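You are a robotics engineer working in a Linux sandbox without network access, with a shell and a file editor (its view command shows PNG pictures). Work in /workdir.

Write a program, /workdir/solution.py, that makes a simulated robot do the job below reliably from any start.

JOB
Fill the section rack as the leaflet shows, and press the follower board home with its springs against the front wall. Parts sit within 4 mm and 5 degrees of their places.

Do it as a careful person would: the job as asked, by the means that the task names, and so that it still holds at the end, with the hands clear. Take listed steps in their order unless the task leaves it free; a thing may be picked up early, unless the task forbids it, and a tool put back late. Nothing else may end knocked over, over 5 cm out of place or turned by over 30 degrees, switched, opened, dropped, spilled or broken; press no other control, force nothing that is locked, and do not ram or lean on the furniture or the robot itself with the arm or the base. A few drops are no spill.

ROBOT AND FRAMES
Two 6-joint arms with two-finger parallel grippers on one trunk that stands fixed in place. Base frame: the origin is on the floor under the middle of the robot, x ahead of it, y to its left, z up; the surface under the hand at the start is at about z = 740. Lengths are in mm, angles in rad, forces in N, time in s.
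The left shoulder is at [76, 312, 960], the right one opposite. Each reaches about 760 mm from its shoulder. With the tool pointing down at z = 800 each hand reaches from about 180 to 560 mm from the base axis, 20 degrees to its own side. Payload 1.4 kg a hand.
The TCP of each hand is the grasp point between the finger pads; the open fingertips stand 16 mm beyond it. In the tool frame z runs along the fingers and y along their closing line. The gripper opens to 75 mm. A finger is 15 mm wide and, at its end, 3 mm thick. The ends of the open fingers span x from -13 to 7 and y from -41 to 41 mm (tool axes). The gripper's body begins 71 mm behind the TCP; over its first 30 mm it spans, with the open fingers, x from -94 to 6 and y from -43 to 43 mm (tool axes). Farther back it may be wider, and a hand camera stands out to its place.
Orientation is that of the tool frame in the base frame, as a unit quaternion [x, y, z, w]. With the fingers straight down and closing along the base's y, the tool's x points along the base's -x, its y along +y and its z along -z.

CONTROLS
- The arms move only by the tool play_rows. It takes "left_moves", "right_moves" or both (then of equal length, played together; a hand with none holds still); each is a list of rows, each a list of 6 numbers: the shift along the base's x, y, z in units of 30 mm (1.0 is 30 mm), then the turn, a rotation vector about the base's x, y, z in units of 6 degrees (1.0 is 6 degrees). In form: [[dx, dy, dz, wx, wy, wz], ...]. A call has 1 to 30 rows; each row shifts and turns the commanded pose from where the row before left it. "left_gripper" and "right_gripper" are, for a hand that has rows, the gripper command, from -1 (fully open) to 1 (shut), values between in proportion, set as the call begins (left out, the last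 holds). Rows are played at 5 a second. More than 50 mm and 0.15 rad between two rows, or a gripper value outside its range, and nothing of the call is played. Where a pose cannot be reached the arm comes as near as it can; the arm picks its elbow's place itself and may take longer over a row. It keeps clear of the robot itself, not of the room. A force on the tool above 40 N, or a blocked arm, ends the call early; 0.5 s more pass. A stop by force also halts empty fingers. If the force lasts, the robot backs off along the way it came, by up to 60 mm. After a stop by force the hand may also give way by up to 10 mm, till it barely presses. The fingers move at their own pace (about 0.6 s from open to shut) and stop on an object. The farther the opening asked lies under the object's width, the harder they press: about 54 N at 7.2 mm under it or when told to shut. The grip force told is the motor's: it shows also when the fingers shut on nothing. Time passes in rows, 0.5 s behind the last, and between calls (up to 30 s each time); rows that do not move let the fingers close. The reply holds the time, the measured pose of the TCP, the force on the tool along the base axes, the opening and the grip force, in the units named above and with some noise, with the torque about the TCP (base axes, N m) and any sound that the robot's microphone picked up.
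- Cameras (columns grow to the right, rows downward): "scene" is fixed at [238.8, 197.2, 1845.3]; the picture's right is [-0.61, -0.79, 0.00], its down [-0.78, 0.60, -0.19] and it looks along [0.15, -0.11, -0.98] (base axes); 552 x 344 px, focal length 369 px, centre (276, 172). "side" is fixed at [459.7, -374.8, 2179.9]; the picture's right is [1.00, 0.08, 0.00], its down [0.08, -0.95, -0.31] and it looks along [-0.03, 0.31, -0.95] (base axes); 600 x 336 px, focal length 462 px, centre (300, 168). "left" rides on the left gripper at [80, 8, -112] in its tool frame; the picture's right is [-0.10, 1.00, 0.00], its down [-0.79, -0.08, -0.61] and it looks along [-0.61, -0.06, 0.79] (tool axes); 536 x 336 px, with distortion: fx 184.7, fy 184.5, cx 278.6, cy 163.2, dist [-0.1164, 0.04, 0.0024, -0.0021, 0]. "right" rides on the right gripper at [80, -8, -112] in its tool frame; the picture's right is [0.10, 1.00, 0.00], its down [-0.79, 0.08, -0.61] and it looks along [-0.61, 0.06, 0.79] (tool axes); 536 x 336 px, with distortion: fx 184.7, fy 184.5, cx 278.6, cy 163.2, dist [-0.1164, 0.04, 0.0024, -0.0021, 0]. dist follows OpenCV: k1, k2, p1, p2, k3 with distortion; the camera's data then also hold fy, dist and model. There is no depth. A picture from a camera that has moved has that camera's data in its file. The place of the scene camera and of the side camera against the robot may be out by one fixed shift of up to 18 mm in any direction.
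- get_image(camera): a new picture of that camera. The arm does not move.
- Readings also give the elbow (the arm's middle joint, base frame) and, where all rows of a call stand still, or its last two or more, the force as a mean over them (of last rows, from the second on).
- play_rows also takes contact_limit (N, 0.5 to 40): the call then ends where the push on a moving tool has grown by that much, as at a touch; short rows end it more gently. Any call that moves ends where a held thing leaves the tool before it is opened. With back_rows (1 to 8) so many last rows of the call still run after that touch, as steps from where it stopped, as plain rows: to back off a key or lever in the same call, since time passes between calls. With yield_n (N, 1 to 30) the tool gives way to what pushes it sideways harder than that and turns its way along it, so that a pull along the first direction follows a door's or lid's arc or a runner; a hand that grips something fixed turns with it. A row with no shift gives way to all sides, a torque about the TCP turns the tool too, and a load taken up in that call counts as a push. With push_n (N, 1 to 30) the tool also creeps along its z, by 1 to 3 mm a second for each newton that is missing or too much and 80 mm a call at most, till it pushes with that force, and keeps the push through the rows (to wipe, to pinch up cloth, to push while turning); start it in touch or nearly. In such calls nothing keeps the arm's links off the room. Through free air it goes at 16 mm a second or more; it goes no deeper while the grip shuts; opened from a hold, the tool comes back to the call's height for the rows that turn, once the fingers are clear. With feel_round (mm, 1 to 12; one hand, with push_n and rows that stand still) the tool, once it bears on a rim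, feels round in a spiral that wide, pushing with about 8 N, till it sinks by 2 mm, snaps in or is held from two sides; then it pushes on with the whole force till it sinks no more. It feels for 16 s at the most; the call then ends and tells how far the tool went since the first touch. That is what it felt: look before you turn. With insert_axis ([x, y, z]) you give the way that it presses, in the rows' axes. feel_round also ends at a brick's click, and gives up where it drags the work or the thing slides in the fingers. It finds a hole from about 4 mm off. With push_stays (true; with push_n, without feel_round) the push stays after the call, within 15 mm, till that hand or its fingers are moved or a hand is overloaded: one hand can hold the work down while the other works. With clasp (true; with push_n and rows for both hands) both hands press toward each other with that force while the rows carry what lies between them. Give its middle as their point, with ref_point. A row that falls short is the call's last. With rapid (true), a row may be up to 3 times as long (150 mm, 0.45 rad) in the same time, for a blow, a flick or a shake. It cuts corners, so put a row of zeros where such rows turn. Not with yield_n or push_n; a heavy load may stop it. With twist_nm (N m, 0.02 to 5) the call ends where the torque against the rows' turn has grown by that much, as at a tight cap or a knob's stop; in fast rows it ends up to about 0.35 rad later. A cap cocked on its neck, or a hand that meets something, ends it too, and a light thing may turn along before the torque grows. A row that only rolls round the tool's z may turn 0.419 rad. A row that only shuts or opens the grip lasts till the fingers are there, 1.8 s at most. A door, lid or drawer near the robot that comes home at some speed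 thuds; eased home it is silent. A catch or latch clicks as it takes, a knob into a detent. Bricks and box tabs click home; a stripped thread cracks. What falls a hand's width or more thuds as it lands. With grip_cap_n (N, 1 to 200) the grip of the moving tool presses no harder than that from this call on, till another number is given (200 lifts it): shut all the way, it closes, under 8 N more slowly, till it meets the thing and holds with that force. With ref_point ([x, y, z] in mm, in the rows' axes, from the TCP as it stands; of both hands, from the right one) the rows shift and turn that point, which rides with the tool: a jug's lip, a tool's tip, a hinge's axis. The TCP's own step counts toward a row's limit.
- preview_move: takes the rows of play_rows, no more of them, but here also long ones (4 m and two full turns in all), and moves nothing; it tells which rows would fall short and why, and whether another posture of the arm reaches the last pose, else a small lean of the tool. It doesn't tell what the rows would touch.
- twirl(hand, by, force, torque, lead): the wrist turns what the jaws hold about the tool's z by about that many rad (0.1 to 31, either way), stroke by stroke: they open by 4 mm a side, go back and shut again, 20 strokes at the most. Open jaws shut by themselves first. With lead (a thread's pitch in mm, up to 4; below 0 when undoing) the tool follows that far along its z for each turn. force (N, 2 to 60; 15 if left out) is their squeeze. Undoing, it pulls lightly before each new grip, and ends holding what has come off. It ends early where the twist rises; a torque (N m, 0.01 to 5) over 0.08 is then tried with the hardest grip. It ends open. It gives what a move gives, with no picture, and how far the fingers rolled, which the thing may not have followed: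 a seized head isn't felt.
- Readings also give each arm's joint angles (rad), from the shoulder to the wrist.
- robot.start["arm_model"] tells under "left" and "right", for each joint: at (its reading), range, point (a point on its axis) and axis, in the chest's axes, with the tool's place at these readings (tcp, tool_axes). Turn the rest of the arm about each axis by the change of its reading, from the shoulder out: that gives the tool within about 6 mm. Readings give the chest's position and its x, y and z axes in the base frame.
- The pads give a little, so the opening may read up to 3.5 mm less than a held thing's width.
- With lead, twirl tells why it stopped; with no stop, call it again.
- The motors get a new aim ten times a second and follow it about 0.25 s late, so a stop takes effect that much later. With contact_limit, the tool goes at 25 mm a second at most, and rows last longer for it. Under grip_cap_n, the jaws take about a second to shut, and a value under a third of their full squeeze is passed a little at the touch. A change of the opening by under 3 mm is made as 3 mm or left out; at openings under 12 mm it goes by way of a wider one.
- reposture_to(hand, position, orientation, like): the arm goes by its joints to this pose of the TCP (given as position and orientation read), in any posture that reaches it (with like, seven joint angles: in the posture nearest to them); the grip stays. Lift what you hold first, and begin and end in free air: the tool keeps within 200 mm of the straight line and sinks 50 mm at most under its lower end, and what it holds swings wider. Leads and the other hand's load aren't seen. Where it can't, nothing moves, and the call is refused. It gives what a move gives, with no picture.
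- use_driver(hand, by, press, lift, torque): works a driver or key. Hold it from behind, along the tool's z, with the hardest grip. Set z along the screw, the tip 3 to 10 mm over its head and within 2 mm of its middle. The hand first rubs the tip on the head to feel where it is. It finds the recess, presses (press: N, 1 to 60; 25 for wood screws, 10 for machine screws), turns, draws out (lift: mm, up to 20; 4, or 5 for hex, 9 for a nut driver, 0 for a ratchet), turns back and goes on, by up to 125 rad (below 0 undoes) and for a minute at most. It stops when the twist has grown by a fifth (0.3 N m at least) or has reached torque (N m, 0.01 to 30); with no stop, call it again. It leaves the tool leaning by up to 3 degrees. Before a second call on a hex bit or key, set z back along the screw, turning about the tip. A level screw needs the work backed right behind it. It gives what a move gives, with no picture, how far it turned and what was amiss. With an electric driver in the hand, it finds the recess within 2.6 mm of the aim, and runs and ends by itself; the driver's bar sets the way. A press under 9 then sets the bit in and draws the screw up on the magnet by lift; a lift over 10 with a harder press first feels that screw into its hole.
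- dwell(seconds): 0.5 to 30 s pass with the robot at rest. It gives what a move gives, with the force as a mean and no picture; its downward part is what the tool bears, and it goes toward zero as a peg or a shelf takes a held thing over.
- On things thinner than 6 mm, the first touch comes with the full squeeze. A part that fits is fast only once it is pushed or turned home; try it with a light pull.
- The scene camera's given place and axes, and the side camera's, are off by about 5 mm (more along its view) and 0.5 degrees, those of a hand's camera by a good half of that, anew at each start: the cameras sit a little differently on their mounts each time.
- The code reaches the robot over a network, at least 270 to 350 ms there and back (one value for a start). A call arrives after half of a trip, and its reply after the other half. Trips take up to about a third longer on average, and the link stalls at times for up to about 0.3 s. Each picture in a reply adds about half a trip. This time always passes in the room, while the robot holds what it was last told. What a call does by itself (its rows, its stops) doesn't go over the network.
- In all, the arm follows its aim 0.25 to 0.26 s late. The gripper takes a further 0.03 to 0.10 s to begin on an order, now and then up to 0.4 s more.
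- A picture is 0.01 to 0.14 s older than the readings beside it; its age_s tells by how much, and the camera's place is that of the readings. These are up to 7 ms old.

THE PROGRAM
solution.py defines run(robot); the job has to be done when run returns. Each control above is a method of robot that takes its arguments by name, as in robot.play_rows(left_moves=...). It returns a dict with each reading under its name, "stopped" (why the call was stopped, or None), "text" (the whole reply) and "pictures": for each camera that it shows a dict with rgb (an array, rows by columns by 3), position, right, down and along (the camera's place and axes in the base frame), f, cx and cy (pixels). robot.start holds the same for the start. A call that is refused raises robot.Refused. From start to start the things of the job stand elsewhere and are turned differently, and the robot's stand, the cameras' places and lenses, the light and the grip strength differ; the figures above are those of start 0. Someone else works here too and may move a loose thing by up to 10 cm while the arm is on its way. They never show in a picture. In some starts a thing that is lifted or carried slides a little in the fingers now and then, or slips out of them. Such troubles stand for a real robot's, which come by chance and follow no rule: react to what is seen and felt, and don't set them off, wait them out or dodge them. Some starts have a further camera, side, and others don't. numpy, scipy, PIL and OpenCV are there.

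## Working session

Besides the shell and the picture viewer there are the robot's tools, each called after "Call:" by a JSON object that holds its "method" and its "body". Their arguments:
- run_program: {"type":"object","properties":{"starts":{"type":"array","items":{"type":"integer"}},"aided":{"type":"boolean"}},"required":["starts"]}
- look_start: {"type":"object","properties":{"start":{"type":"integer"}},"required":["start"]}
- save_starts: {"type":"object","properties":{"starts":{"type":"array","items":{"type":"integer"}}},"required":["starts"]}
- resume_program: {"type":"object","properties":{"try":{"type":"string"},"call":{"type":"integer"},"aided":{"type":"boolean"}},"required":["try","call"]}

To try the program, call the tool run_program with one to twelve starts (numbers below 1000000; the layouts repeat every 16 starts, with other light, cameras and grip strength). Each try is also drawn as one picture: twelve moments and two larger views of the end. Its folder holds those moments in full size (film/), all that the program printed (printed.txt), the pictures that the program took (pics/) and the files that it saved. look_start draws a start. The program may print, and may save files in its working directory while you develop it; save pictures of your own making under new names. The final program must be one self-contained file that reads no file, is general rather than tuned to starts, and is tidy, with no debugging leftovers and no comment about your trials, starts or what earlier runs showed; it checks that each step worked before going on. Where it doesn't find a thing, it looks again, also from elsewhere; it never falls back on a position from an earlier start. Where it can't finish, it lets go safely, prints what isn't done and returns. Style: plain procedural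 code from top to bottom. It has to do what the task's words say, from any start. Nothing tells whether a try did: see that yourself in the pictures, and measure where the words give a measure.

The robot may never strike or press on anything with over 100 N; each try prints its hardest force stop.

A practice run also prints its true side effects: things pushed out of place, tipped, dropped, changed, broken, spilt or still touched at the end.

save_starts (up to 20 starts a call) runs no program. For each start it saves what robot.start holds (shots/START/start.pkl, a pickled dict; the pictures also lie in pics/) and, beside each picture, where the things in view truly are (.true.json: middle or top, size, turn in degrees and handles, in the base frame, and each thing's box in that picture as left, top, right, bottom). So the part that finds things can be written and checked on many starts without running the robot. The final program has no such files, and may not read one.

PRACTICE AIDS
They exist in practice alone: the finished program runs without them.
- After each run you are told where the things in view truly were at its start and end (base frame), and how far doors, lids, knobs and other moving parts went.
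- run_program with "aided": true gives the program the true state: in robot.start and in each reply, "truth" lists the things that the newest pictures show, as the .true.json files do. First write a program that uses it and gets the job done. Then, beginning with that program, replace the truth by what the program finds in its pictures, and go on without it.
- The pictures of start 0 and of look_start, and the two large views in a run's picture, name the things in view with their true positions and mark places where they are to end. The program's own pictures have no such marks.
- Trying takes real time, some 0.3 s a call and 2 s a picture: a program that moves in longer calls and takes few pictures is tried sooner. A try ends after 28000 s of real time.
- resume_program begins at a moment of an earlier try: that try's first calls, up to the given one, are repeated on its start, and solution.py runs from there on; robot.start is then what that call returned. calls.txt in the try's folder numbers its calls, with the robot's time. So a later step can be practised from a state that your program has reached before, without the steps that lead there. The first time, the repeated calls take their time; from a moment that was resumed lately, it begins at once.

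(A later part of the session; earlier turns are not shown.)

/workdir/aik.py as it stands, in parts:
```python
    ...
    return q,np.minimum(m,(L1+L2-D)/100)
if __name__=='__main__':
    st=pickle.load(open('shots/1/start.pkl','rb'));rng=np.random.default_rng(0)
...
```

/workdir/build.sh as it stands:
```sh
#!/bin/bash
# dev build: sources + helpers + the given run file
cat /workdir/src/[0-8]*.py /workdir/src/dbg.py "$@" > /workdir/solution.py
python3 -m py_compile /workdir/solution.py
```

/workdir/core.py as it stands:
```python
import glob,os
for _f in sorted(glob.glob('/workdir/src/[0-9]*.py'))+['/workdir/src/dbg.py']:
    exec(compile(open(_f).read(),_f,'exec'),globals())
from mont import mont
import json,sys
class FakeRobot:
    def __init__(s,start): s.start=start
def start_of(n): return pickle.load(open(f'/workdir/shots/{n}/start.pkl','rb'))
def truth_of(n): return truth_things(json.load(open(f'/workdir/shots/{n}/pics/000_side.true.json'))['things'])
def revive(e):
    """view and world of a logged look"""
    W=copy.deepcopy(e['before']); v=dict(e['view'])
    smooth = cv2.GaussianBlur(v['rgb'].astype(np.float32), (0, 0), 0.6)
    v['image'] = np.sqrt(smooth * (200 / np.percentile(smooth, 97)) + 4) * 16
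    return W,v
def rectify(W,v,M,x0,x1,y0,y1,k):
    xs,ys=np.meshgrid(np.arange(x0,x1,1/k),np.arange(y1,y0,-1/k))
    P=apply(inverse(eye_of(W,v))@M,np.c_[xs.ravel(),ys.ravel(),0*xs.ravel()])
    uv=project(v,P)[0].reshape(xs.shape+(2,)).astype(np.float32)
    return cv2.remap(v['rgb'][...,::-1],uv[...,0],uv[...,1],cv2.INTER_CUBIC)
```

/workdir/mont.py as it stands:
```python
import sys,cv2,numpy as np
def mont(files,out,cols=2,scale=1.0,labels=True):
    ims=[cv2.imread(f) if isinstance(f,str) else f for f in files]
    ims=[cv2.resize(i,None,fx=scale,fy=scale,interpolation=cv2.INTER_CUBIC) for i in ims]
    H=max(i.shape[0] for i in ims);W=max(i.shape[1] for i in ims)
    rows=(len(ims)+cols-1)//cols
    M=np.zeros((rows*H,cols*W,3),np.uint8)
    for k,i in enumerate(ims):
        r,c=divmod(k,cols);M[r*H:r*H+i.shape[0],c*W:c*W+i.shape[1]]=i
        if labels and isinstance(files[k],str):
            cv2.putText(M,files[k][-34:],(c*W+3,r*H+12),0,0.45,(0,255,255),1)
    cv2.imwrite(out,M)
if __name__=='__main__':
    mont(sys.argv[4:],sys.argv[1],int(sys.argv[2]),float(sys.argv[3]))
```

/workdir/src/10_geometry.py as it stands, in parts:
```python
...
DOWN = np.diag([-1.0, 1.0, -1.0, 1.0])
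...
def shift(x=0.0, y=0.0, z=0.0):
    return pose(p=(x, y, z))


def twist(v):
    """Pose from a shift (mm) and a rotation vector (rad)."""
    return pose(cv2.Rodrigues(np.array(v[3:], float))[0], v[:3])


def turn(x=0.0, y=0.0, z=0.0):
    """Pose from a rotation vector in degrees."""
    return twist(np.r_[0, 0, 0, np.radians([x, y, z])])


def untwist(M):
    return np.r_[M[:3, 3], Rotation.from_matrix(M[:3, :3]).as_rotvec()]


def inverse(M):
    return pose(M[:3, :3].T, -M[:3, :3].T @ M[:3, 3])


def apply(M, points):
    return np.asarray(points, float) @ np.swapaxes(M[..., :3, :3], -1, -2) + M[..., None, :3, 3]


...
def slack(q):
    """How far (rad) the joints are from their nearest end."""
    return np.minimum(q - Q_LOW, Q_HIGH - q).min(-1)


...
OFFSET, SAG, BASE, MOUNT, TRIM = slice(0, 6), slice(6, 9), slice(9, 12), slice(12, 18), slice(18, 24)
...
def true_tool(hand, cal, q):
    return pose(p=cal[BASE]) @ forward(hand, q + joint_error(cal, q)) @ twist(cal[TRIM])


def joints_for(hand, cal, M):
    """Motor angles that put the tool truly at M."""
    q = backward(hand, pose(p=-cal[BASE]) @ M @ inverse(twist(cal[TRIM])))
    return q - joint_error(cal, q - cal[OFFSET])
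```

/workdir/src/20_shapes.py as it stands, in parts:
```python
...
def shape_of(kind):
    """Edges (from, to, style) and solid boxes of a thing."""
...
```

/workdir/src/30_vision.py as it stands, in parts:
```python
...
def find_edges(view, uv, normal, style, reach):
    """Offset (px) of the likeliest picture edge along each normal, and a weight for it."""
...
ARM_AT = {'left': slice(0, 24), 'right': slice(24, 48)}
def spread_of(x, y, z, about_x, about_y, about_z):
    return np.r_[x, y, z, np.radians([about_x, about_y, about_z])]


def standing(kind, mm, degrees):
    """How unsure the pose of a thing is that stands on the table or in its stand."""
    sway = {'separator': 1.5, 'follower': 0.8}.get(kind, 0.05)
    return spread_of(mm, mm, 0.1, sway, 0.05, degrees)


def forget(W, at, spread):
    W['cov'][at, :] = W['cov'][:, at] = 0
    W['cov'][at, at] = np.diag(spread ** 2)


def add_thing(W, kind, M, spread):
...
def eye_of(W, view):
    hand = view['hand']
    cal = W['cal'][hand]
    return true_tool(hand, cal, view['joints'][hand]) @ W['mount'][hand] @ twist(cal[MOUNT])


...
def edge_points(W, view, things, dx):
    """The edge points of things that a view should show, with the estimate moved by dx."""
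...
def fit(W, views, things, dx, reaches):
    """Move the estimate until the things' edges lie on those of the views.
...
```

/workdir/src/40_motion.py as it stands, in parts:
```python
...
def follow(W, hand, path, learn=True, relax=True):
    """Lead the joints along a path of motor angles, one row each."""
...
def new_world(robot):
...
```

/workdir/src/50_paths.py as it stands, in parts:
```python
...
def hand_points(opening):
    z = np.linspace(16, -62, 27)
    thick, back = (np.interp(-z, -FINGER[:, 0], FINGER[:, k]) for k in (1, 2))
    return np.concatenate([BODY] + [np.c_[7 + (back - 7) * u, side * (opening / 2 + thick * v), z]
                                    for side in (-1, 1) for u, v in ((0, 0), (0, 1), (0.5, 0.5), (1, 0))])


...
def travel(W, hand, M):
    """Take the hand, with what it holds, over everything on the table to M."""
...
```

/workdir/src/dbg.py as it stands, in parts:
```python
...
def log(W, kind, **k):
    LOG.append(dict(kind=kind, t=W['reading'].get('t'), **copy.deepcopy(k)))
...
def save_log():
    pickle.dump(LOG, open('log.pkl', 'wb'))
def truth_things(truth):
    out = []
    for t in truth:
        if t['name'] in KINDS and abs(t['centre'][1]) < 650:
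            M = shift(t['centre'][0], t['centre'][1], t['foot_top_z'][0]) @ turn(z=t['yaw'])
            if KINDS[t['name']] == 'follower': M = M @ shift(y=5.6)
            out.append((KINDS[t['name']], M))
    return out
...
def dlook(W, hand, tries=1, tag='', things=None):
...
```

```bash
cd /workdir; cat runs/010_start13/printed.txt
```

```text
   5.6  0.20 |  0.15  0.09 -0.11  0.08  0.06  0.14 |  0.05  0.11  0.31  0.12  0.14  0.06
   6.7  0.40 |  0.26  0.08 -0.04  0.06 -0.05  0.08 |  0.14  0.32  0.44  0.34  0.45  0.32
   7.9  0.60 |  0.26  0.05  0.03  0.00 -0.05  0.09 |  0.34  0.55  0.57  0.60  0.65  0.51
   9.0  0.80 |  0.34  0.09  0.02  0.19  0.03  0.12 |  0.46  0.71  0.78  0.61  0.77  0.68
  10.3  1.00 |  0.66  0.05  0.55  0.14  0.54  0.75 |  0.34  0.95  0.45  0.86  0.46  0.25
  11.3  1.20 |  0.85  0.12  0.54  0.61  0.74  0.76 |  0.35  1.08  0.66  0.59  0.46  0.44
  12.4  1.40 |  0.92  0.25  0.90  0.69  0.82  0.82 |  0.48  1.15  0.50  0.71  0.58  0.58
  13.7  1.60 |  1.23  0.42  1.18  0.79  1.18  1.11 |  0.37  1.18  0.42  0.81  0.42  0.49
  14.7  1.80 |  1.34  0.93  1.11  1.16  1.22  1.19 |  0.46  0.87  0.69  0.64  0.58  0.61
  15.8  2.00 |  1.62  1.09  1.16  1.50  1.29  1.22 |  0.38  0.91  0.84  0.50  0.71  0.78
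  16.8  2.20 |  1.73  1.11  1.71  1.54  1.52  1.48 |  0.47  1.09  0.49  0.66  0.68  0.72
  17.9  2.40 |  2.07  1.15  1.86  1.52  1.97  1.69 |  0.33  1.25  0.54  0.88  0.43  0.71
  19.1  2.60 |  2.20  1.27  2.10  1.63  2.15  2.07 |  0.40  1.33  0.50  0.97  0.45  0.53
  20.2  2.80 |  2.39  1.72  2.08  2.19  2.35  2.21 |  0.41  1.08  0.72  0.61  0.45  0.59
  21.2  3.00 |  2.48  1.72  2.29  2.25  2.30  2.09 |  0.52  1.28  0.71  0.75  0.70  0.91
  24.1  3.00 |  2.53  1.73  2.39  2.24  2.33  2.13 |  0.47  1.27  0.61  0.76  0.67  0.87
  27.0  3.00 |  2.54  1.79  2.41  2.25  2.37  2.13 |  0.46  1.21  0.59  0.75  0.63  0.87
  29.9  3.00 |  2.57  1.74  2.56  2.16  2.37  2.15 |  0.43  1.26  0.44  0.84  0.63  0.85
  31.1  2.60 |  2.54  1.78  2.50  2.16  2.37  2.30 |  0.06  0.82  0.10  0.44  0.23  0.30
  32.2  2.40 |  2.50  1.80  2.45  2.20  2.37  2.25 | -0.10  0.60 -0.05  0.20  0.03  0.15
  33.3  2.20 |  2.36  1.69  2.54  2.13  2.33  2.29 | -0.16  0.51 -0.34  0.07 -0.13 -0.09
  34.3  2.00 |  2.22  1.74  2.47  2.20  2.21  2.22 | -0.22  0.26 -0.47 -0.20 -0.21 -0.22
  35.4  1.80 |  2.23  1.66  2.53  2.06  2.30  2.34 | -0.43  0.14 -0.73 -0.26 -0.50 -0.54
  36.4  1.60 |  2.01  1.64  2.54  2.03  2.15  2.29 | -0.41 -0.04 -0.94 -0.43 -0.55 -0.69
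  37.5  1.40 |  1.96  1.67  2.44  2.12  2.14  2.15 | -0.56 -0.27 -1.04 -0.72 -0.74 -0.75
  38.5  1.20 |  1.61  1.67  2.30  2.09  1.92  1.59 | -0.41 -0.47 -1.10 -0.89 -0.72 -0.39
  39.6  1.00 |  1.53  1.71  2.17  1.96  1.84  1.63 | -0.53 -0.71 -1.17 -0.96 -0.84 -0.63
  40.6  0.80 |  1.22  1.66  1.81  1.81  1.51  1.49 | -0.42 -0.86 -1.01 -1.01 -0.71 -0.69
  41.7  0.60 |  1.17  1.68  1.23  1.89  1.33  1.03 | -0.57 -1.08 -0.63 -1.29 -0.73 -0.43
  42.8  0.40 |  0.73  1.55  1.31  1.39  0.98  0.92 | -0.33 -1.15 -0.91 -0.99 -0.58 -0.52
  43.9  0.20 |  0.68  1.50  1.29  1.16  0.87  0.76 | -0.48 -1.30 -1.09 -0.96 -0.67 -0.56
  44.9 -0.00 |  0.59  1.64  0.89  0.96  0.82  0.66 | -0.59 -1.64 -0.89 -0.96 -0.82 -0.66
  46.0 -0.20 |  0.28  1.60  0.67  0.88  0.56  0.57 | -0.48 -1.80 -0.87 -1.08 -0.76 -0.77
  47.1 -0.40 |  0.16  1.33  0.69  0.48  0.42  0.31 | -0.56 -1.73 -1.09 -0.88 -0.82 -0.71
  48.2 -0.60 | -0.13  1.07  0.41  0.14  0.05 -0.06 | -0.47 -1.67 -1.01 -0.74 -0.65 -0.54
  49.3 -0.80 | -0.25  0.62  0.27 -0.20 -0.05 -0.11 | -0.55 -1.42 -1.07 -0.60 -0.75 -0.69
  50.5 -1.00 | -0.34  0.47  0.26 -0.36 -0.09 -0.39 | -0.66 -1.47 -1.26 -0.64 -0.91 -0.61
  51.5 -1.20 | -0.54  0.35  0.03 -0.53 -0.30 -0.41 | -0.66 -1.55 -1.23 -0.67 -0.90 -0.79
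  52.8 -1.40 | -0.80  0.15 -0.58 -0.61 -0.72 -0.82 | -0.60 -1.55 -0.82 -0.79 -0.68 -0.58
  53.9 -1.60 | -0.99  0.12 -0.75 -0.58 -0.82 -0.97 | -0.61 -1.72 -0.85 -1.02 -0.78 -0.63
  54.9 -1.80 | -1.39 -0.13 -0.68 -0.88 -1.04 -0.94 | -0.41 -1.67 -1.12 -0.92 -0.76 -0.86
  56.0 -2.00 | -1.57 -0.51 -0.85 -1.21 -1.21 -1.29 | -0.43 -1.49 -1.15 -0.79 -0.79 -0.71
  57.0 -2.20 | -1.73 -0.57 -0.90 -1.21 -1.44 -1.57 | -0.47 -1.63 -1.30 -0.99 -0.76 -0.63
  58.1 -2.40 | -1.74 -0.77 -1.11 -1.50 -1.51 -1.78 | -0.66 -1.63 -1.29 -0.90 -0.89 -0.62
  59.2 -2.60 | -1.95 -1.19 -1.09 -1.86 -1.73 -1.92 | -0.65 -1.41 -1.51 -0.74 -0.87 -0.68
  60.2 -2.80 | -2.16 -1.07 -2.09 -1.75 -1.85 -2.07 | -0.64 -1.73 -0.71 -1.05 -0.95 -0.73
  61.3 -3.00 | -2.43 -1.64 -1.86 -2.36 -2.19 -2.29 | -0.57 -1.36 -1.14 -0.64 -0.81 -0.71
  64.1 -3.00 | -2.47 -1.63 -1.99 -2.37 -2.24 -2.22 | -0.53 -1.37 -1.01 -0.63 -0.76 -0.78
  67.1 -3.00 | -2.50 -1.70 -2.00 -2.39 -2.29 -2.22 | -0.50 -1.30 -1.00 -0.61 -0.71 -0.78
  70.0 -3.00 | -2.56 -1.73 -2.06 -2.39 -2.37 -2.34 | -0.44 -1.27 -0.94 -0.61 -0.63 -0.66
  72.8 -2.00 | -2.15 -1.63 -2.14 -2.27 -2.20 -2.22 |  0.15 -0.37  0.14  0.27  0.20  0.22
  75.7 -2.00 | -2.13 -1.65 -2.12 -2.29 -2.20 -2.20 |  0.13 -0.35  0.12  0.29  0.20  0.20
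  78.6 -2.00 | -2.11 -1.66 -2.10 -2.30 -2.19 -2.18 |  0.11 -0.34  0.10  0.30  0.19  0.18
  80.3  2.00 |  1.63  1.30  1.03  1.10  1.19  1.12 |  0.37  0.70  0.97  0.90  0.81  0.88
  81.4  2.00 |  1.65  1.20  1.23  1.08  1.50  1.60 |  0.35  0.80  0.77  0.92  0.50  0.40
  83.0 -2.00 | -1.62 -0.65 -1.05 -1.02 -0.87 -1.01 | -0.38 -1.35 -0.95 -0.98 -1.13 -0.99
  84.1 -2.00 | -1.61 -0.66 -1.10 -1.17 -0.96 -1.13 | -0.39 -1.34 -0.90 -0.83 -1.04 -0.87
  85.5  2.00 |  1.60  1.10  0.99  1.15  1.00  1.21 |  0.40  0.90  1.01  0.85  1.00  0.79
  86.5  2.00 |  1.57  1.16  1.09  1.70  1.37  1.47 |  0.43  0.84  0.91  0.30  0.63  0.53
  88.0 -2.00 | -1.72 -0.51 -0.93 -0.95 -1.01 -1.08 | -0.28 -1.49 -1.07 -1.05 -0.99 -0.92
  89.1 -2.00 | -1.70 -0.55 -1.05 -1.06 -1.26 -1.23 | -0.30 -1.45 -0.95 -0.94 -0.74 -0.77
  90.5  2.00 |  1.62  0.98  1.21  1.13  1.15  1.12 |  0.38  1.02  0.79  0.87  0.85  0.88
  91.6  2.00 |  1.65  1.07  1.23  1.37  1.43  1.49 |  0.35  0.93  0.77  0.63  0.57  0.51
  92.7  0.50 |  1.20  0.98  1.22  1.36  1.31  1.15 | -0.70 -0.48 -0.72 -0.86 -0.81 -0.65
  93.8  0.50 |  1.12  0.89  1.30  1.23  1.39  1.26 | -0.62 -0.39 -0.80 -0.73 -0.89 -0.76
  95.0 -1.00 | -0.46  0.67  0.00  0.00  0.14 -0.33 | -0.54 -1.67 -1.00 -1.00 -1.14 -0.67
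  96.1 -1.00 | -0.47  0.56 -0.21  0.03 -0.10 -0.36 | -0.53 -1.56 -0.79 -1.03 -0.90 -0.64
  97.2 -2.00 | -1.54 -0.52 -0.85 -0.80 -0.93 -1.27 | -0.46 -1.48 -1.15 -1.20 -1.07 -0.73
  98.2 -2.00 | -1.58 -0.63 -1.00 -0.94 -1.12 -1.47 | -0.42 -1.37 -1.00 -1.06 -0.88 -0.53
  99.2 -1.00 | -1.17 -0.58 -0.99 -1.00 -1.02 -1.24 |  0.17 -0.42 -0.01  0.00  0.02  0.24
 100.3 -1.00 | -1.16 -0.60 -0.96 -1.01 -1.02 -1.23 |  0.16 -0.40 -0.04  0.01  0.02  0.23
 101.6  2.00 |  1.73  1.07  0.88  1.25  1.11  1.01 |  0.27  0.93  1.12  0.75  0.89  0.99
 102.7  2.00 |  1.76  1.26  0.80  1.69  1.57  1.42 |  0.24  0.74  1.20  0.31  0.43  0.58
 103.7  1.00 |  1.42  1.20  0.75  1.63  1.47  1.36 | -0.42 -0.20  0.25 -0.63 -0.47 -0.36
 104.7  1.00 |  1.42  1.22  0.72  1.64  1.47  1.36 | -0.42 -0.22  0.28 -0.64 -0.47 -0.36
 106.2 -1.50 | -1.01 -0.13 -0.26 -0.57 -0.56 -0.64 | -0.49 -1.37 -1.24 -0.93 -0.94 -0.86
 107.3 -1.50 | -1.01 -0.02 -0.55 -0.41 -0.73 -0.95 | -0.49 -1.48 -0.95 -1.09 -0.77 -0.55
 108.5  1.50 |  1.20  0.06  0.89  0.43  0.69  0.69 |  0.30  1.44  0.61  1.07  0.81  0.81
 109.5  1.50 |  1.28 -0.01  1.16  0.41  1.06  1.13 |  0.22  1.51  0.34  1.09  0.44  0.37
 110.9 -1.50 | -1.04 -0.13 -0.32 -0.26 -0.23 -0.58 | -0.46 -1.37 -1.18 -1.24 -1.27 -0.92
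 112.0 -1.50 | -1.10 -0.11 -0.46 -0.29 -0.70 -0.90 | -0.40 -1.39 -1.04 -1.21 -0.80 -0.60
 113.2  1.50 |  1.22  0.39  0.29  0.83  0.70  0.44 |  0.28  1.11  1.21  0.67  0.80  1.06
 114.3  1.50 |  1.34  0.40  0.54  0.85  1.22  0.82 |  0.16  1.10  0.96  0.65  0.28  0.68
 115.6 -1.50 | -1.04  0.12 -0.37 -0.34 -0.27 -0.35 | -0.46 -1.62 -1.13 -1.16 -1.23 -1.15
 116.7 -1.50 | -1.07  0.03 -0.49 -0.82 -0.61 -0.90 | -0.43 -1.53 -1.01 -0.68 -0.89 -0.60
```

```bash
cd /workdir && cat > ex/e5.py <<'E'

def run(robot):
    W = new_world(robot); h = 'left'; rng = np.random.default_rng(1)
    for k, M in truth_things(robot.start['truth']): add_thing(W, k, M, standing(k, 0.4, 0.4))
    try:
        travel(W, h, shift(330, 330, 960) @ turn(y=-15) @ DOWN); dlook(W, h, 10)
        n = 0
        while n < 45:
            p = np.array([rng.uniform(330, 480), rng.uniform(0, 330), rng.uniform(900, 970)])
            M = shift(*p) @ turn(x=rng.uniform(-25, 10), y=rng.uniform(-25, 10)) @ turn(z=rng.choice([-90, -90, 0, 90]) + rng.uniform(-20, 20)) @ DOWN
            q = joints_for(h, W['cal'][h], M)
            if slack(q) < 0.07 or apply(M, hand_points(75))[:, 2].min() < 880: continue
            travel(W, h, M); dlook(W, h, 2, tag='far'); n += 1
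            if n % 3 == 0:
                for s in (1, -1):
                    q = W['joints'][h].copy()
                    follow(W, h, np.array([q + s * 0.02, q + s * 0.02, q + s * 0.02, q, q])); dlook(W, h, 1, tag='back%d' % s)
    finally:
        save_log()
E
./build.sh ex/common.py ex/e5.py
```

```text
(no output)
```

Call:
{"method": "run_program", "body": {"starts": [13,3,10], "aided": true}}

```text
start 13: the program ran to its end; ended at 449 s after 167 calls; force stops 0; side effects: none; picture: runs/011_start13/film.png
truly, at the start (base frame, mm): section rack middle [431.0, 11.0, 798.0], turned -87.0 degrees; separator middle [425.0, 389.0, 792.0], turned 0.0 degrees; separator middle [425.0, 356.0, 792.0], turned 0.0 degrees; separator middle [425.0, 321.0, 792.0], turned 0.0 degrees; comb section middle [521.0, 237.0, 794.0], turned -88.0 degrees; comb section middle [506.0, -247.0, 794.0], turned -99.0 degrees; comb section middle [436.0, 223.0, 794.0], turned -97.0 degrees; comb section middle [420.0, -251.0, 794.0], turned -93.0 degrees; comb section middle [346.0, 226.0, 794.0], turned -88.0 degrees; comb section middle [334.0, -218.0, 794.0], turned -90.0 degrees; comb section middle [268.0, 237.0, 794.0], turned -89.0 degrees; comb section middle [245.0, -208.0, 794.0], turned -82.0 degrees; sprung follower board middle [425.0, -354.0, 802.0], turned -180.0 degrees
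truly, at the end (base frame, mm): section rack middle [431.0, 11.0, 798.0], turned -87.0 degrees; separator middle [425.0, 389.0, 792.0], turned 0.0 degrees; separator middle [425.0, 356.0, 792.0], turned 0.0 degrees; separator middle [425.0, 321.0, 792.0], turned 0.0 degrees; comb section middle [521.0, 237.0, 794.0], turned -88.0 degrees; comb section middle [506.0, -247.0, 794.0], turned -99.0 degrees; comb section middle [436.0, 223.0, 794.0], turned -97.0 degrees; comb section middle [420.0, -251.0, 794.0], turned -93.0 degrees; comb section middle [346.0, 226.0, 794.0], turned -88.0 degrees; comb section middle [334.0, -218.0, 794.0], turned -90.0 degrees; comb section middle [268.0, 237.0, 794.0], turned -89.0 degrees; comb section middle [245.0, -208.0, 794.0], turned -82.0 degrees; sprung follower board middle [425.0, -354.0, 802.0], turned -180.0 degrees; leaflet middle [722.0, 0.0, 873.0], turned -102.0 degrees
-0.1] trim [-0.3 -0.5  0.3] [0.1 0.5 0.2] 79 - - - - - 84 - 77 - 75 - -
look 65 back1 l dq [ 0.6  0.5 -0.5  2.4  1.9  0.2] sag [0.1 0.6 0.5] base [ 8.8 -1.  -1.9] mount [ 2.2 -0.4 -2.2] [-0.4 -0.4 -0.1] trim [-0.4 -0.6  0.4] [0.  0.4 0.2] 80 - - - - - 85 70 - - 74 - -
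look 66 back-1 l dq [ 0.6  0.5 -0.5  2.4  1.9  0.2] sag [0.1 0.6 0.5] base [ 8.7 -1.  -2. ] mount [ 2.2 -0.4 -2.2] [-0.4 -0.4 -0.1] trim [-0.5 -0.7  0.4] [0.  0.4 0.3] 80 - - - - - 75 42 - - 74 - -
look 67 far l dq [ 0.6  0.5 -0.5  2.4  1.9  0.2] sag [0.1 0.5 0.6] base [ 8.8 -0.9 -2. ] mount [ 2.2 -0.4 -2.2] [-0.4 -0.4 -0.1] trim [-1.  -0.1 -0.5] [-0.2  0.3  0. ] 71 - - - 69 77 88 73 66 - 57 78 46
look 68 far l dq [ 0.6  0.5 -0.5  2.4  1.9  0.3] sag [0.1 0.5 0.6] base [ 8.6 -0.8 -2. ] mount [ 2.2 -0.4 -2.2] [-0.4 -0.4 -0.1] trim [-1.7 -0.8  0.9] [-0.1  0.3  0.1] 70 - - - 38 - 79 - 67 - 67 - -
look 69 far l dq [ 0.6  0.4 -0.5  2.5  1.8  0.2] sag [0.2 0.4 0.6] base [ 8.9 -0.9 -2.2] mount [ 2.2 -0.4 -2.1] [-0.4 -0.4 -0.1] trim [-1.2  1.3  1.7] [-0.4  0.2  0.2] 76 32 27 40 56 61 57 74 57 55 - - 68
look 70 back1 l dq [ 0.6  0.4 -0.5  2.5  1.8  0.2] sag [0.2 0.4 0.6] base [ 8.9 -0.9 -2.2] mount [ 2.2 -0.4 -2.2] [-0.4 -0.3 -0.1] trim [-1.4  1.7  1.9] [-0.4  0.3  0.2] 75 36 38 43 64 60 59 75 55 60 - - 73
look 71 back-1 l dq [ 0.6  0.4 -0.5  2.5  1.8  0.2] sag [0.2 0.4 0.6] base [ 9.  -0.9 -2.2] mount [ 2.2 -0.4 -2.2] [-0.4 -0.3 -0.1] trim [-1.5  1.8  1.8] [-0.4  0.3  0.2] 75 28 28 44 56 64 55 67 60 66 - - 69
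look 72 far l dq [ 0.6  0.4 -0.5  2.5  1.8  0.2] sag [0.2 0.4 0.6] base [ 8.9 -0.8 -2.4] mount [ 2.1 -0.4 -2.2] [-0.4 -0.3 -0.1] trim [-0.5 -0.9  0.4] [-0.2  0.3 -0.1] 81 - - - 73 - 75 - 71 - 68 - -
look 73 far l dq [ 0.6  0.5 -0.6  2.6  1.8  0.2] sag [0.2 0.4 0.6] base [ 8.8 -0.8 -2.4] mount [ 2.1 -0.4 -2.1] [-0.4 -0.3 -0.1] trim [-1.3 -0.6 -0.3] [-0.1  0.1  0.2] - 69 62 58 69 - 77 - 83 - 77 - -
look 74 far l dq [ 0.6  0.5 -0.6  2.6  1.9  0.2] sag [0.2 0.5 0.5] base [ 8.8 -0.8 -2.5] mount [ 2.1 -0.4 -2.1] [-0.4 -0.3 -0.1] trim [-1.2 -1.3  0.1] [-0.2  0.3  0.1] 76 - - - 75 - 88 86 81 74 68 80 -
look 75 back1 l dq [ 0.6  0.5 -0.6  2.6  1.9  0.2] sag [0.2 0.5 0.5] base [ 8.8 -0.8 -2.5] mount [ 2.1 -0.4 -2.1] [-0.4 -0.3 -0.1] trim [-1.2 -1.4 -0.1] [-0.2  0.3  0.1] 77 - - - 73 - 84 86 79 66 72 79 -
look 76 back-1 l dq [ 0.6  0.5 -0.6  2.6  1.9  0.2] sag [0.2 0.5 0.5] base [ 8.8 -0.8 -2.5] mount [ 2.1 -0.4 -2.1] [-0.4 -0.3 -0.1] trim [-1.9 -1.7  0. ] [-0.2  0.3  0.2] 75 - - - 78 - 80 80 76 71 71 79 -

start 3: the program ran to its end; ended at 449 s after 167 calls; force stops 0; side effects: none; picture: runs/011_start3/film.png
truly, at the start (base frame, mm): section rack middle [448.0, -11.0, 798.0], turned -81.0 degrees; separator middle [425.0, 389.0, 792.0], turned 0.0 degrees; separator middle [425.0, 356.0, 792.0], turned 0.0 degrees; separator middle [425.0, 321.0, 792.0], turned 0.0 degrees; comb section middle [570.0, 219.0, 794.0], turned -69.0 degrees; comb section middle [578.0, -240.0, 794.0], turned -91.0 degrees; comb section middle [429.0, 204.0, 794.0], turned -81.0 degrees; comb section middle [455.0, -238.0, 794.0], turned -77.0 degrees; comb section middle [352.0, 227.0, 794.0], turned -92.0 degrees; comb section middle [353.0, -228.0, 794.0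], turned -86.0 degrees; comb section middle [237.0, 223.0, 794.0], turned -80.0 degrees; comb section middle [254.0, -197.0, 794.0], turned 176.0 degrees; sprung follower board middle [425.0, -354.0, 802.0], turned -180.0 degrees
truly, at the end (base frame, mm): section rack middle [448.0, -11.0, 798.0], turned -81.0 degrees; separator middle [425.0, 389.0, 792.0], turned 0.0 degrees; separator middle [425.0, 356.0, 792.0], turned 0.0 degrees; separator middle [425.0, 321.0, 792.0], turned 0.0 degrees; comb section middle [570.0, 219.0, 794.0], turned -69.0 degrees; comb section middle [578.0, -240.0, 794.0], turned -91.0 degrees; comb section middle [429.0, 204.0, 794.0], turned -81.0 degrees; comb section middle [455.0, -238.0, 794.0], turned -77.0 degrees; comb section middle [352.0, 227.0, 794.0], turned -92.0 degrees; comb section middle [353.0, -228.0, 794.0], turned -86.0 degrees; comb section middle [237.0, 223.0, 794.0], turned -80.0 degrees; comb section middle [254.0, -197.0, 794.0], turned 176.0 degrees; sprung follower board middle [425.0, -354.0, 802.0], turned -180.0 degrees
look 65 back1 l dq [ 0.6  0.2 -0.6 -3.6  2.9 -3.5] sag [-0.  -0.2  0.4] base [-17.1  -6.6   0.5] mount [ 2.4  0.1 -1. ] [-0.2 -0.3 -0.1] trim [-1.4 -0.4 -0.2] [-0.2  0.2  0. ] 76 90 86 71 68 71 74 84 - - - - 77
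look 66 back-1 l dq [ 0.6  0.2 -0.6 -3.6  2.9 -3.5] sag [-0.  -0.2  0.4] base [-17.1  -6.6   0.5] mount [ 2.4  0.1 -1. ] [-0.2 -0.3 -0.1] trim [-1.4 -0.6 -0.1] [-0.1  0.3  0.1] 77 91 87 72 65 76 79 84 - - - - 79
look 67 far l dq [ 0.6  0.2 -0.6 -3.7  2.9 -3.5] sag [-0.1 -0.1  0.4] base [-17.1  -6.5   0.8] mount [ 2.4  0.1 -1. ] [-0.2 -0.3 -0.1] trim [-1.  -0.6  0.5] [-0.2  0.4  0.1] 64 - - - - - - 80 - 77 - 56 56
look 68 far l dq [ 0.6  0.2 -0.5 -3.7  2.9 -3.5] sag [-0.1 -0.1  0.4] base [-17.1  -6.5   0.9] mount [ 2.4  0.1 -1. ] [-0.2 -0.3 -0.1] trim [-1.3 -0.8 -0.2] [-0.1  0.1 -0.1] 68 - - 91 71 - 83 - 67 - 84 - -
look 69 far l dq [ 0.6  0.2 -0.5 -3.8  2.9 -3.5] sag [-0.1 -0.1  0.4] base [-17.1  -6.6   1.2] mount [ 2.4  0.1 -1. ] [-0.2 -0.3 -0.1] trim [-1.2 -0.   0.2] [-0.3  0.1  0.2] 79 - - 78 68 55 64 75 - 81 - 61 70
look 70 back1 l dq [ 0.6  0.2 -0.5 -3.8  2.9 -3.5] sag [-0.1 -0.1  0.4] base [-17.   -6.6   1.3] mount [ 2.4  0.1 -1. ] [-0.2 -0.3 -0.1] trim [-1.6  0.6  0.1] [-0.4  0.1 -0. ] 78 - - 78 62 63 65 78 - 83 - 69 69
look 71 back-1 l dq [ 0.6  0.2 -0.4 -3.8  2.9 -3.5] sag [-0.1 -0.2  0.4] base [-17.   -6.6   1.3] mount [ 2.4  0.1 -1. ] [-0.2 -0.3 -0.1] trim [-1.5  0.4  0.1] [-0.3  0.2  0.1] 82 - - 84 66 55 57 76 - 80 - 66 68
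look 72 far l dq [ 0.6  0.2 -0.4 -3.8  3.  -3.5] sag [-0.1 -0.1  0.4] base [-16.9  -6.4   1.4] mount [ 2.4  0.1 -1. ] [-0.2 -0.3 -0.1] trim [-2.2  0.4  0.4] [ 0.   0.1 -0.1] 68 - 31 51 68 - 68 - 77 - 81 - -
look 73 far l dq [ 0.6  0.2 -0.4 -3.8  3.  -3.5] sag [-0.1 -0.2  0.4] base [-16.9  -6.4   1.5] mount [ 2.5  0.1 -0.9] [-0.2 -0.3 -0.1] trim [-1.7  0.9 -0.1] [0.1 0.3 0. ] 82 78 57 63 60 - 76 - 75 - - - -
look 74 far l dq [ 0.6  0.2 -0.4 -3.8  2.9 -3.5] sag [-0.1 -0.2  0.4] base [-16.9  -6.5   1.6] mount [ 2.5  0.  -0.9] [-0.2 -0.3 -0.1] trim [-2.1 -1.1  0.1] [-0.2  0.   0.1] 77 - - 92 66 - 77 - 71 - 76 - -
look 75 back1 l dq [ 0.6  0.2 -0.4 -3.8  2.9 -3.5] sag [-0.  -0.2  0.4] base [-16.9  -6.5   1.6] mount [ 2.5  0.1 -0.9] [-0.2 -0.3 -0.1] trim [-1.8 -1.1 -0. ] [-0.2  0.1  0.1] 77 - - 79 66 - 79 - 73 - 78 - -
look 76 back-1 l dq [ 0.6  0.2 -0.4 -3.8  2.9 -3.5] sag [-0.  -0.2  0.4] base [-16.9  -6.5   1.5] mount [ 2.5  0.1 -0.9] [-0.2 -0.3 -0.1] trim [-2.  -1.  -0.1] [-0.2  0.1  0.1] 75 - - 76 65 - 82 - 73 - 76 - -

start 10: the program ran to its end; ended at 439 s after 167 calls; force stops 0; side effects: none; picture: runs/011_start10/film.png
truly, at the start (base frame, mm): section rack middle [441.0, -26.0, 798.0], turned -86.0 degrees; separator middle [475.0, 389.0, 792.0], turned 0.0 degrees; separator middle [475.0, 356.0, 792.0], turned 0.0 degrees; separator middle [475.0, 321.0, 792.0], turned 0.0 degrees; comb section middle [564.0, 188.0, 794.0], turned -90.0 degrees; comb section middle [568.0, -246.0, 794.0], turned -94.0 degrees; comb section middle [475.0, 210.0, 794.0], turned -87.0 degrees; comb section middle [492.0, -231.0, 794.0], turned -86.0 degrees; comb section middle [394.0, 215.0, 794.0], turned 87.0 degrees; comb section middle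 [402.0, -255.0, 794.0], turned -100.0 degrees; comb section middle [310.0, 223.0, 794.0], turned -90.0 degrees; comb section middle [311.0, -272.0, 794.0], turned -94.0 degrees; sprung follower board middle [475.0, -354.0, 802.0], turned -180.0 degrees
truly, at the end (base frame, mm): section rack middle [441.0, -26.0, 798.0], turned -86.0 degrees; separator middle [475.0, 389.0, 792.0], turned 0.0 degrees; separator middle [475.0, 356.0, 792.0], turned 0.0 degrees; separator middle [475.0, 321.0, 792.0], turned 0.0 degrees; comb section middle [564.0, 188.0, 794.0], turned -90.0 degrees; comb section middle [568.0, -246.0, 794.0], turned -94.0 degrees; comb section middle [475.0, 210.0, 794.0], turned -87.0 degrees; comb section middle [492.0, -231.0, 794.0], turned -86.0 degrees; comb section middle [394.0, 215.0, 794.0], turned 87.0 degrees; comb section middle [402.0, -255.0, 794.0], turned -100.0 degrees; comb section middle [310.0, 223.0, 794.0], turned -90.0 degrees; comb section middle [311.0, -272.0, 794.0], turned -94.0 degrees; sprung follower board middle [475.0, -354.0, 802.0], turned -180.0 degrees; leaflet middle [732.0, -61.0, 873.0], turned -83.0 degrees
 ] 76 - - - 77 67 94 83 87 - 72 - 42
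look 65 back1 l dq [ 0.3  0.7 -0.4  0.2  1.9  1.5] sag [-0.2  0.1  0.6] base [-0.4 -2.2  2.2] mount [-0.3 -1.1 -5.7] [-0.2 -0.3  0. ] trim [-1.2 -0.4 -0.2] [-0.1  0.2 -0. ] 74 - - - 77 71 90 80 70 - 77 - 34
look 66 back-1 l dq [ 0.3  0.7 -0.4  0.2  1.9  1.5] sag [-0.2  0.1  0.6] base [-0.4 -2.2  2.2] mount [-0.3 -1.1 -5.7] [-0.2 -0.3  0. ] trim [-1.5 -0.5 -0.1] [-0.1  0.2 -0. ] 75 - - - 78 65 90 82 76 - 77 - 35
look 67 far l dq [ 0.3  0.8 -0.5  0.2  1.9  1.5] sag [-0.2  0.1  0.6] base [-0.6 -2.1  2.3] mount [-0.3 -1.1 -5.7] [-0.2 -0.3  0. ] trim [-2.3 -0.7  0.8] [-0.   0.4  0.2] 79 - - - 71 82 70 - 91 - 60 - 87
look 68 far l dq [ 0.3  0.7 -0.4  0.2  1.9  1.5] sag [-0.1  0.1  0.6] base [-0.2 -2.2  2.2] mount [-0.3 -1.1 -5.7] [-0.2 -0.3  0. ] trim [-1.1  2.   1.7] [-0.4  0.1 -0. ] 85 40 29 48 48 54 54 65 62 66 68 64 68
look 69 far l dq [ 0.3  0.7 -0.4  0.2  1.9  1.5] sag [-0.1  0.1  0.6] base [-0.4 -2.1  2.3] mount [-0.3 -1.1 -5.7] [-0.2 -0.3  0. ] trim [-1.5 -0.3 -0.5] [ 0.1 -0.   0.1] - 69 52 63 81 - 80 - 90 - 62 - -
look 70 back1 l dq [ 0.3  0.7 -0.4  0.2  1.9  1.5] sag [-0.1  0.1  0.6] base [-0.4 -2.1  2.3] mount [-0.3 -1.1 -5.7] [-0.2 -0.3  0. ] trim [-1.4 -0.1 -0.3] [0.1 0.1 0.1] - 66 50 64 70 - 77 - 92 - 64 - -
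look 71 back-1 l dq [ 0.3  0.7 -0.4  0.2  1.9  1.5] sag [-0.1  0.1  0.6] base [-0.4 -2.1  2.3] mount [-0.3 -1.1 -5.7] [-0.2 -0.3  0. ] trim [-1.6 -0.1 -0.3] [0.1 0.2 0.1] - 66 52 69 67 - 80 - 91 - 66 - -
look 72 far l dq [ 0.3  0.7 -0.4  0.2  1.9  1.5] sag [-0.1  0.1  0.6] base [-0.4 -2.1  2.3] mount [-0.2 -1.1 -5.7] [-0.2 -0.3  0. ] trim [-1.3 -1.1  0.2] [-0.1  0.2 -0.1] 77 - - - 67 - 72 - 88 64 72 84 -
look 73 far l dq [ 0.3  0.7 -0.4  0.2  1.9  1.5] sag [-0.1  0.   0.6] base [-0.4 -2.1  2.4] mount [-0.3 -1.1 -5.7] [-0.2 -0.3  0. ] trim [-1.7 -0.4 -0.4] [-0.3  0.1  0.1] 77 94 79 74 63 74 77 77 84 89 - - 65
look 74 far l dq [ 0.3  0.8 -0.4  0.2  1.9  1.6] sag [-0.1  0.1  0.6] base [-0.4 -2.1  2.7] mount [-0.2 -1.1 -5.6] [-0.2 -0.3  0. ] trim [-1.  -0.6  0.9] [-0.1  0.6  0.1] 72 - - - - - - 79 - 87 - 83 46
look 75 back1 l dq [ 0.3  0.8 -0.4  0.2  1.9  1.5] sag [-0.1  0.1  0.6] base [-0.4 -2.1  2.6] mount [-0.3 -1.1 -5.7] [-0.2 -0.3  0. ] trim [-0.4 -0.3  0.9] [-0.4  0.6 -0.1] 74 - - - - - - 77 - 82 - 79 49
look 76 back-1 l dq [ 0.3  0.8 -0.4  0.2  1.9  1.5] sag [-0.1  0.1  0.6] base [-0.4 -2.1  2.6] mount [-0.3 -1.1 -5.7] [-0.2 -0.3  0. ] trim [-0.5 -0.4  0.8] [-0.3  0.6 -0.1] 72 - - - - - - 76 - 78 - 87 50
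```

```bash
cd /workdir; ls runs; tail -n 3 runs/01[234]*/printed.txt
```

```text
002_start1
003_start1
004_start5
006_start4
007_start13
008_start5
009_start5
010_start13
010_start22
011_start10
011_start13
011_start3tail: cannot open 'runs/01[234]*/printed.txt' for reading: No such file or directory
```

```bash
cd /workdir && cat >> src/dbg.py <<'E'
import builtins, os
if os.environ.get('OFFLINE') != '1':
    OUT = open('out.txt', 'w', buffering=1)
    def print(*a, **k): builtins.print(*a, file=OUT, **k)
E
sed -i '1s/.*/import glob,os; os.environ["OFFLINE"]="1"/' core.py
cat > ba1.py <<'E'
from core import *
import core
def load(run): return [e for e in pickle.load(open(f'runs/{run}/log.pkl','rb')) if e['kind']=='look']
def free_fit(run,mode,passes=2):
    L=load(run); Wl=copy.deepcopy(L[-1]['before']); out=[]
    n=len(Wl['cov'])
    for t,(k,M) in zip(Wl['things'],[(t['kind'],t['pose']) for t in Wl['things']]): pass
    cov=np.eye(n)*1e-12; Wl['cov']=cov
    for t in Wl['things']: forget(Wl,t['at'],standing(t['kind'],0.4,0.4))
    for p in range(passes):
        out=[]
        for e in L:
            W0,v=revive(e); v['opening']=70
            sm=cv2.GaussianBlur(v['rgb'].astype(np.float32),(0,0),0.6)
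            if mode=='raw': v['image']=sm*(200/np.percentile(sm,97))*0.8
            Wl['joints']=v['joints'];h=v['hand']
            Wl['cal'][h][TRIM]=0; forget(Wl,slice(ARM_AT[h].start+18,ARM_AT[h].stop),spread_of(3,3,3,1,1,1))
            dx,cov,seen=fit(Wl,[v],Wl['things'],np.zeros(n),(5,4,2.5,2))
            Wl['cov']=(cov+cov.T)/2; Wl['cal'][h]+=dx[ARM_AT[h]]
            for t in Wl['things']: t['pose']=t['pose']@twist(dx[t['at']])
            if p==passes-1:
                uv,nn,style,J,owner,edge=edge_points(Wl,v,Wl['things'],np.zeros(n))
                off,w=find_edges(v,uv,nn,style,np.full(len(uv),2.0))
                xy=(uv+nn*off[:,None]).astype(np.float32)
                g=lambda d:cv2.remap(sm.mean(2),(xy+nn*d).astype(np.float32)[None,:,0],(xy+nn*d).astype(np.float32)[None,:,1],1)[0]
                a=ARM_AT[h].start+18
                scale=np.linalg.norm(J[:,a:a+3],axis=1)
                out.append(dict(q=v['joints'][h],eye=eye_of(Wl,v),tool=true_tool(h,Wl['cal'][h],v['joints'][h]),cov=Wl['cov'][a:a+6,a:a+6].copy(),tag=e['tag'],off=off,w=w,edge=edge,kind=np.array([Wl['things'][o]['kind'] for o in owner]),lo=g(-2),hi=g(2),scale=scale,uv=uv,nn=nn))
    return Wl,out
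if __name__=='__main__':
  for run in sys.argv[1:]:
    for mode in('sqrt','raw'):
        W,out=free_fit(run,mode)
        pickle.dump((W,out),open(f'/tmp/ba_{run}_{mode}.pkl','wb'))
        c=lambda k:np.concatenate([o[k] for o in out])
        off,w,lo,hi=c('off'),c('w'),c('lo'),c('hi');ok=(w>.5)&(abs(off)<1.2)
        print(run,mode,'rms',off[ok].std(),ok.mean(),'toward dark',[round(float(np.mean((off*np.sign(lo-hi))[ok&(abs(lo-hi)>a)&(abs(lo-hi)<b)])),2) for a,b in((10,30),(30,60),(60,100),(100,255))])
E
(python3 ba1.py 011_start13 & python3 ba1.py 011_start3; wait; python3 ba1.py 011_start10) 2>&1 | tail
```

```text
011_start13 sqrt rms 0.41045020212040506 0.801797088962058 toward dark [0.09, 0.16, 0.19, 0.14]
011_start13 raw rms 0.4025231867856326 0.7963512744389238 toward dark [0.07, 0.11, 0.12, 0.06]
011_start3 sqrt rms 0.41088831693520855 0.7887015847763569 toward dark [0.12, 0.11, 0.1, 0.1]
011_start3 raw rms 0.4101799149036011 0.7887881613746504 toward dark [0.1, 0.07, 0.04, 0.03]
011_start10 sqrt rms 0.40800152053226946 0.8169705694177863 toward dark [0.15, 0.14, 0.18, 0.17]
011_start10 raw rms 0.40304265821399954 0.8175582771080485 toward dark [0.11, 0.09, 0.12, 0.09]
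```

```bash
cd /workdir && cat > ba2.py <<'E'
from core import *
from scipy.optimize import least_squares
D=np.degrees
runs=['011_start13','011_start3','011_start10']
# shape residuals: regress each edge's displacement (two axes) from offsets
L={r:[e for e in pickle.load(open(f'runs/{r}/log.pkl','rb')) if e['kind']=='look'] for r in runs}
for kind in('rack','section','separator','follower'):
    edges=shape_of(kind)[0];rows={}
    for r in runs:
        W,out=pickle.load(open(f'/tmp/ba_{r}_raw.pkl','rb'))
        for e,o in list(zip(L[r],out)):
            if e['tag']!='far':continue
            _,v=revive(e);v['opening']=70;v['image']=cv2.GaussianBlur(v['rgb'].astype(np.float32),(0,0),0.6)*160/np.percentile(v['rgb'],97)
            h='left';W['cal'][h][TRIM]=0;W['cal'][h][TRIM]=untwist(inverse(true_tool(h,W['cal'][h],o['q']))@o['tool'])
            uv,nn,style,J,owner,edge=edge_points(W,v,W['things'],np.zeros(len(W['cov'])))
            off,w=find_edges(v,uv,nn,style,np.full(len(uv),2.5))
            for k,t in enumerate(W['things']):
                if t['kind']!=kind:continue
                for i in np.flatnonzero((owner==k)&(w>.5)): rows.setdefault(edge[i],[]).append(np.r_[J[i,t['at']][:3],off[i]])
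    print(kind)
    for k in sorted(rows):
        A=np.array(rows[k]);w=np.ones(len(A))
        for _ in range(8):
            x=np.linalg.solve(A[:,:3].T@(A[:,:3]*w[:,None])+np.eye(3),A[:,:3].T@(w*A[:,3]));r=A[:,3]-A[:,:3]@x;w=1/(1+(r/.4)**2)
        print('  ',edges[k],len(A),x.round(1),round(np.median(abs(r)),2))
E
python3 ba2.py
```

```text
rack
   ((-121, -125, 0), (121, -125, 0), 0) 328 [0.  0.1 0.2] 0.24
   ((-121, 125, 0), (-121, -125, 0), 0) 1516 [ 0.2 -0.  -0.5] 0.17
   ((-121, -125, 0), (-121, -125, 116.0), 0) 1314 [ 0.  -0.1  0. ] 0.16
   ((-121, 125, 0), (-121, 125, 116.0), 0) 1526 [ 0.2  0.6 -0. ] 0.16
   ((121, -125, 0), (121, -125, 116.0), 0) 150 [ 0.1 -0.   0. ] 0.23
   ((-121, -125, 116.0), (121, -125, 116.0), 1) 2389 [-0.  -0.1  0.1] 0.17
   ((121, -125, 116.0), (121, 125, 116.0), 1) 1599 [-0.3  0.   0.5] 0.21
   ((121, 125, 116.0), (-121, 125, 116.0), 1) 2700 [-0.   0.3 -0.1] 0.27
   ((-121, 125, 116.0), (-121, -125, 116.0), 1) 4620 [-0.1  0.  -0.1] 0.13
   ((109.0, -114.0, 116.0), (-109.0, -114.0, 116.0), 1) 2438 [ 0.  -0.1 -0. ] 0.17
   ((109.0, 114.0, 116.0), (109.0, -114.0, 116.0), 1) 1960 [-0.   0.  -0.2] 0.16
   ((-109.0, 114.0, 116.0), (109.0, 114.0, 116.0), 1) 2982 [-0.   0.4 -0.5] 0.18
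   ((-109.0, -114.0, 116.0), (-109.0, 114.0, 116.0), 1) 4020 [ 0.2 -0.  -0. ] 0.15
   ((-14, 114.0, 6.0), (-14, -114.0, 6.0), 1) 2436 [ 0.2 -0.   0. ] 0.15
   ((-93, -114.0, 6.0), (-93, 114.0, 6.0), 1) 469 [ 0.1 -0.  -0.1] 0.26
   ((16, -114.0, 0), (91, -114.0, 0), 0) 232 [ 0.   0.6 -0.2] 0.25
   ((-16, -114.0, 0), (-91, -114.0, 0), 0) 92 [-0.   0.1 -0.2] 0.67
   ((-109.0, 62.4, 22), (-109.0, 62.4, 108.0), 2) 191 [0.3 0.4 0. ] 0.24
   ((-109.0, 11.0, 22), (-109.0, 11.0, 108.0), 2) 161 [-0.1  0.4 -0. ] 0.17
   ((-109.0, -40.4, 22), (-109.0, -40.4, 108.0), 2) 154 [ 0.1 -0.   0. ] 0.11
   ((14, -114.0, 6.0), (14, 114.0, 6.0), 1) 3190 [ 0.1 -0.  -0.1] 0.11
   ((93, 114.0, 6.0), (93, -114.0, 6.0), 1) 2663 [-0.2  0.   0. ] 0.17
   ((16, 114.0, 0), (91, 114.0, 0), 0) 339 [ 0.  -0.5 -1.1] 0.18
   ((-16, 114.0, 0), (-91, 114.0, 0), 0) 126 [-0.  -0.4 -1. ] 0.15
   ((109.0, 62.4, 22), (109.0, 62.4, 108.0), 2) 594 [0.1 0.2 0. ] 0.17
   ((109.0, 11.0, 22), (109.0, 11.0, 108.0), 2) 539 [ 0.4  0.4 -0. ] 0.14
   ((109.0, -40.4, 22), (109.0, -40.4, 108.0), 2) 303 [ 0.5  0.6 -0. ] 0.21
section
   ((54, -24, 0), (54, 24, 0), 0) 694 [-0.   0.   1.2] 0.19
   ((-54, 24, 0), (-54, -24, 0), 0) 1014 [-0.  -0.   1.6] 0.17
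   ((-54, -24, 0), (-54, -24, 108.0), 0) 4190 [-0.  -0.3 -0. ] 0.29
   ((-54, 24, 0), (-54, 24, 108.0), 0) 3737 [ 0.1  0.3 -0. ] 0.22
   ((54, -24, 0), (54, -24, 108.0), 0) 4894 [ 0.4 -0.2  0. ] 0.39
   ((54, 24, 0), (54, 24, 108.0), 0) 3078 [0.2 0.2 0. ] 0.39
   ((-54, 24, 108.0), (-54, -24, 108.0), 1) 3482 [ 0.1 -0.  -0.2] 0.23
   ((-36, -19.3, 108.0), (36, -19.3, 108.0), 1) 5423 [ 0.  -0.2 -0.1] 0.24
   ((-53, -24, 108.0), (-47, -24, 108.0), 1) 744 [-0.   0.5 -0.1] 0.26
   ((47, -24, 108.0), (53, -24, 108.0), 1) 804 [-0.   0.5 -0.3] 0.27
   ((-36, -19.3, 0), (36, -19.3, 0), 0) 1984 [-0.  -0.   1.8] 0.25
   ((54, -24, 108.0), (54, 24, 108.0), 1) 3962 [-0.2 -0.   0.2] 0.17
   ((36, 19.3, 108.0), (-36, 19.3, 108.0), 1) 5533 [0.  0.2 0.2] 0.17
   ((53, 24, 108.0), (47, 24, 108.0), 1) 837 [ 0.  -0.6  0.1] 0.2
   ((-47, 24, 108.0), (-53, 24, 108.0), 1) 748 [-0.  -0.6  0.4] 0.2
   ((36, 19.3, 0), (-36, 19.3, 0), 0) 1432 [ 0.  -0.1  1. ] 0.21
separator
   ((-113, -1, 0), (113, -1, 0), 0) 655 [-0.   0.  -1.1] 0.54
   ((113, -1, 0), (113, 1, 0), 0) 3 [ 0.1 -0.   0. ] 1.52
   ((113, 1, 0), (-113, 1, 0), 0) 270 [ 0.  -0.6 -0.2] 0.8
   ((-113, 1, 0), (-113, -1, 0), 0) 66 [ 0.2 -0.   0.5] 0.24
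   ((-113, -1, 0), (-113, -1, 88.0), 0) 1212 [-0.1  0.1  0. ] 0.21
   ((-113, 1, 0), (-113, 1, 88.0), 0) 715 [-0.  0. -0.] 0.24
   ((113, -1, 0), (113, -1, 88.0), 0) 990 [0.1 0.  0. ] 0.13
   ((113, 1, 0), (113, 1, 88.0), 0) 188 [ 0.1  0.1 -0. ] 0.23
   ((-113, -1, 88.0), (113, -1, 88.0), 1) 4183 [-0.  -0.2 -0.5] 0.29
   ((113, -1, 88.0), (113, 1, 88.0), 1) 131 [-0.2  0.  -0. ] 0.48
   ((113, 1, 88.0), (-113, 1, 88.0), 1) 4262 [0.  0.2 0.7] 0.24
   ((-113, 1, 88.0), (-113, -1, 88.0), 1) 149 [-0.1 -0.  -0.1] 0.3
follower
   ((-108, -5, 0), (108, -5, 0), 0) 71 [0.  0.1 0.1] 0.76
   ((108, -5, 0), (108, 5, 0), 0) 3 [-0.2  0.  -0. ] 0.29
   ((-108, -5, 0), (-108, -5, 108.0), 0) 288 [-0.2  0.3  0. ] 0.16
   ((108, -5, 0), (108, -5, 108.0), 0) 131 [ 0.1  0.2 -0. ] 0.33
   ((108, 5, 0), (108, 5, 108.0), 0) 43 [-0.4 -0.  -0. ] 0.29
   ((-108, -5, 108.0), (108, -5, 108.0), 1) 478 [ 0.  -0.1 -1.2] 0.39
   ((108, -5, 108.0), (108, 5, 108.0), 1) 1 [ 0.1 -0.  -0. ] 1.01
   ((108, 5, 108.0), (-108, 5, 108.0), 1) 811 [-0.   0.   0.6] 0.19
   ((-108, 5, 108.0), (-108, -5, 108.0), 1) 39 [-0.1  0.   0.3] 0.19
```

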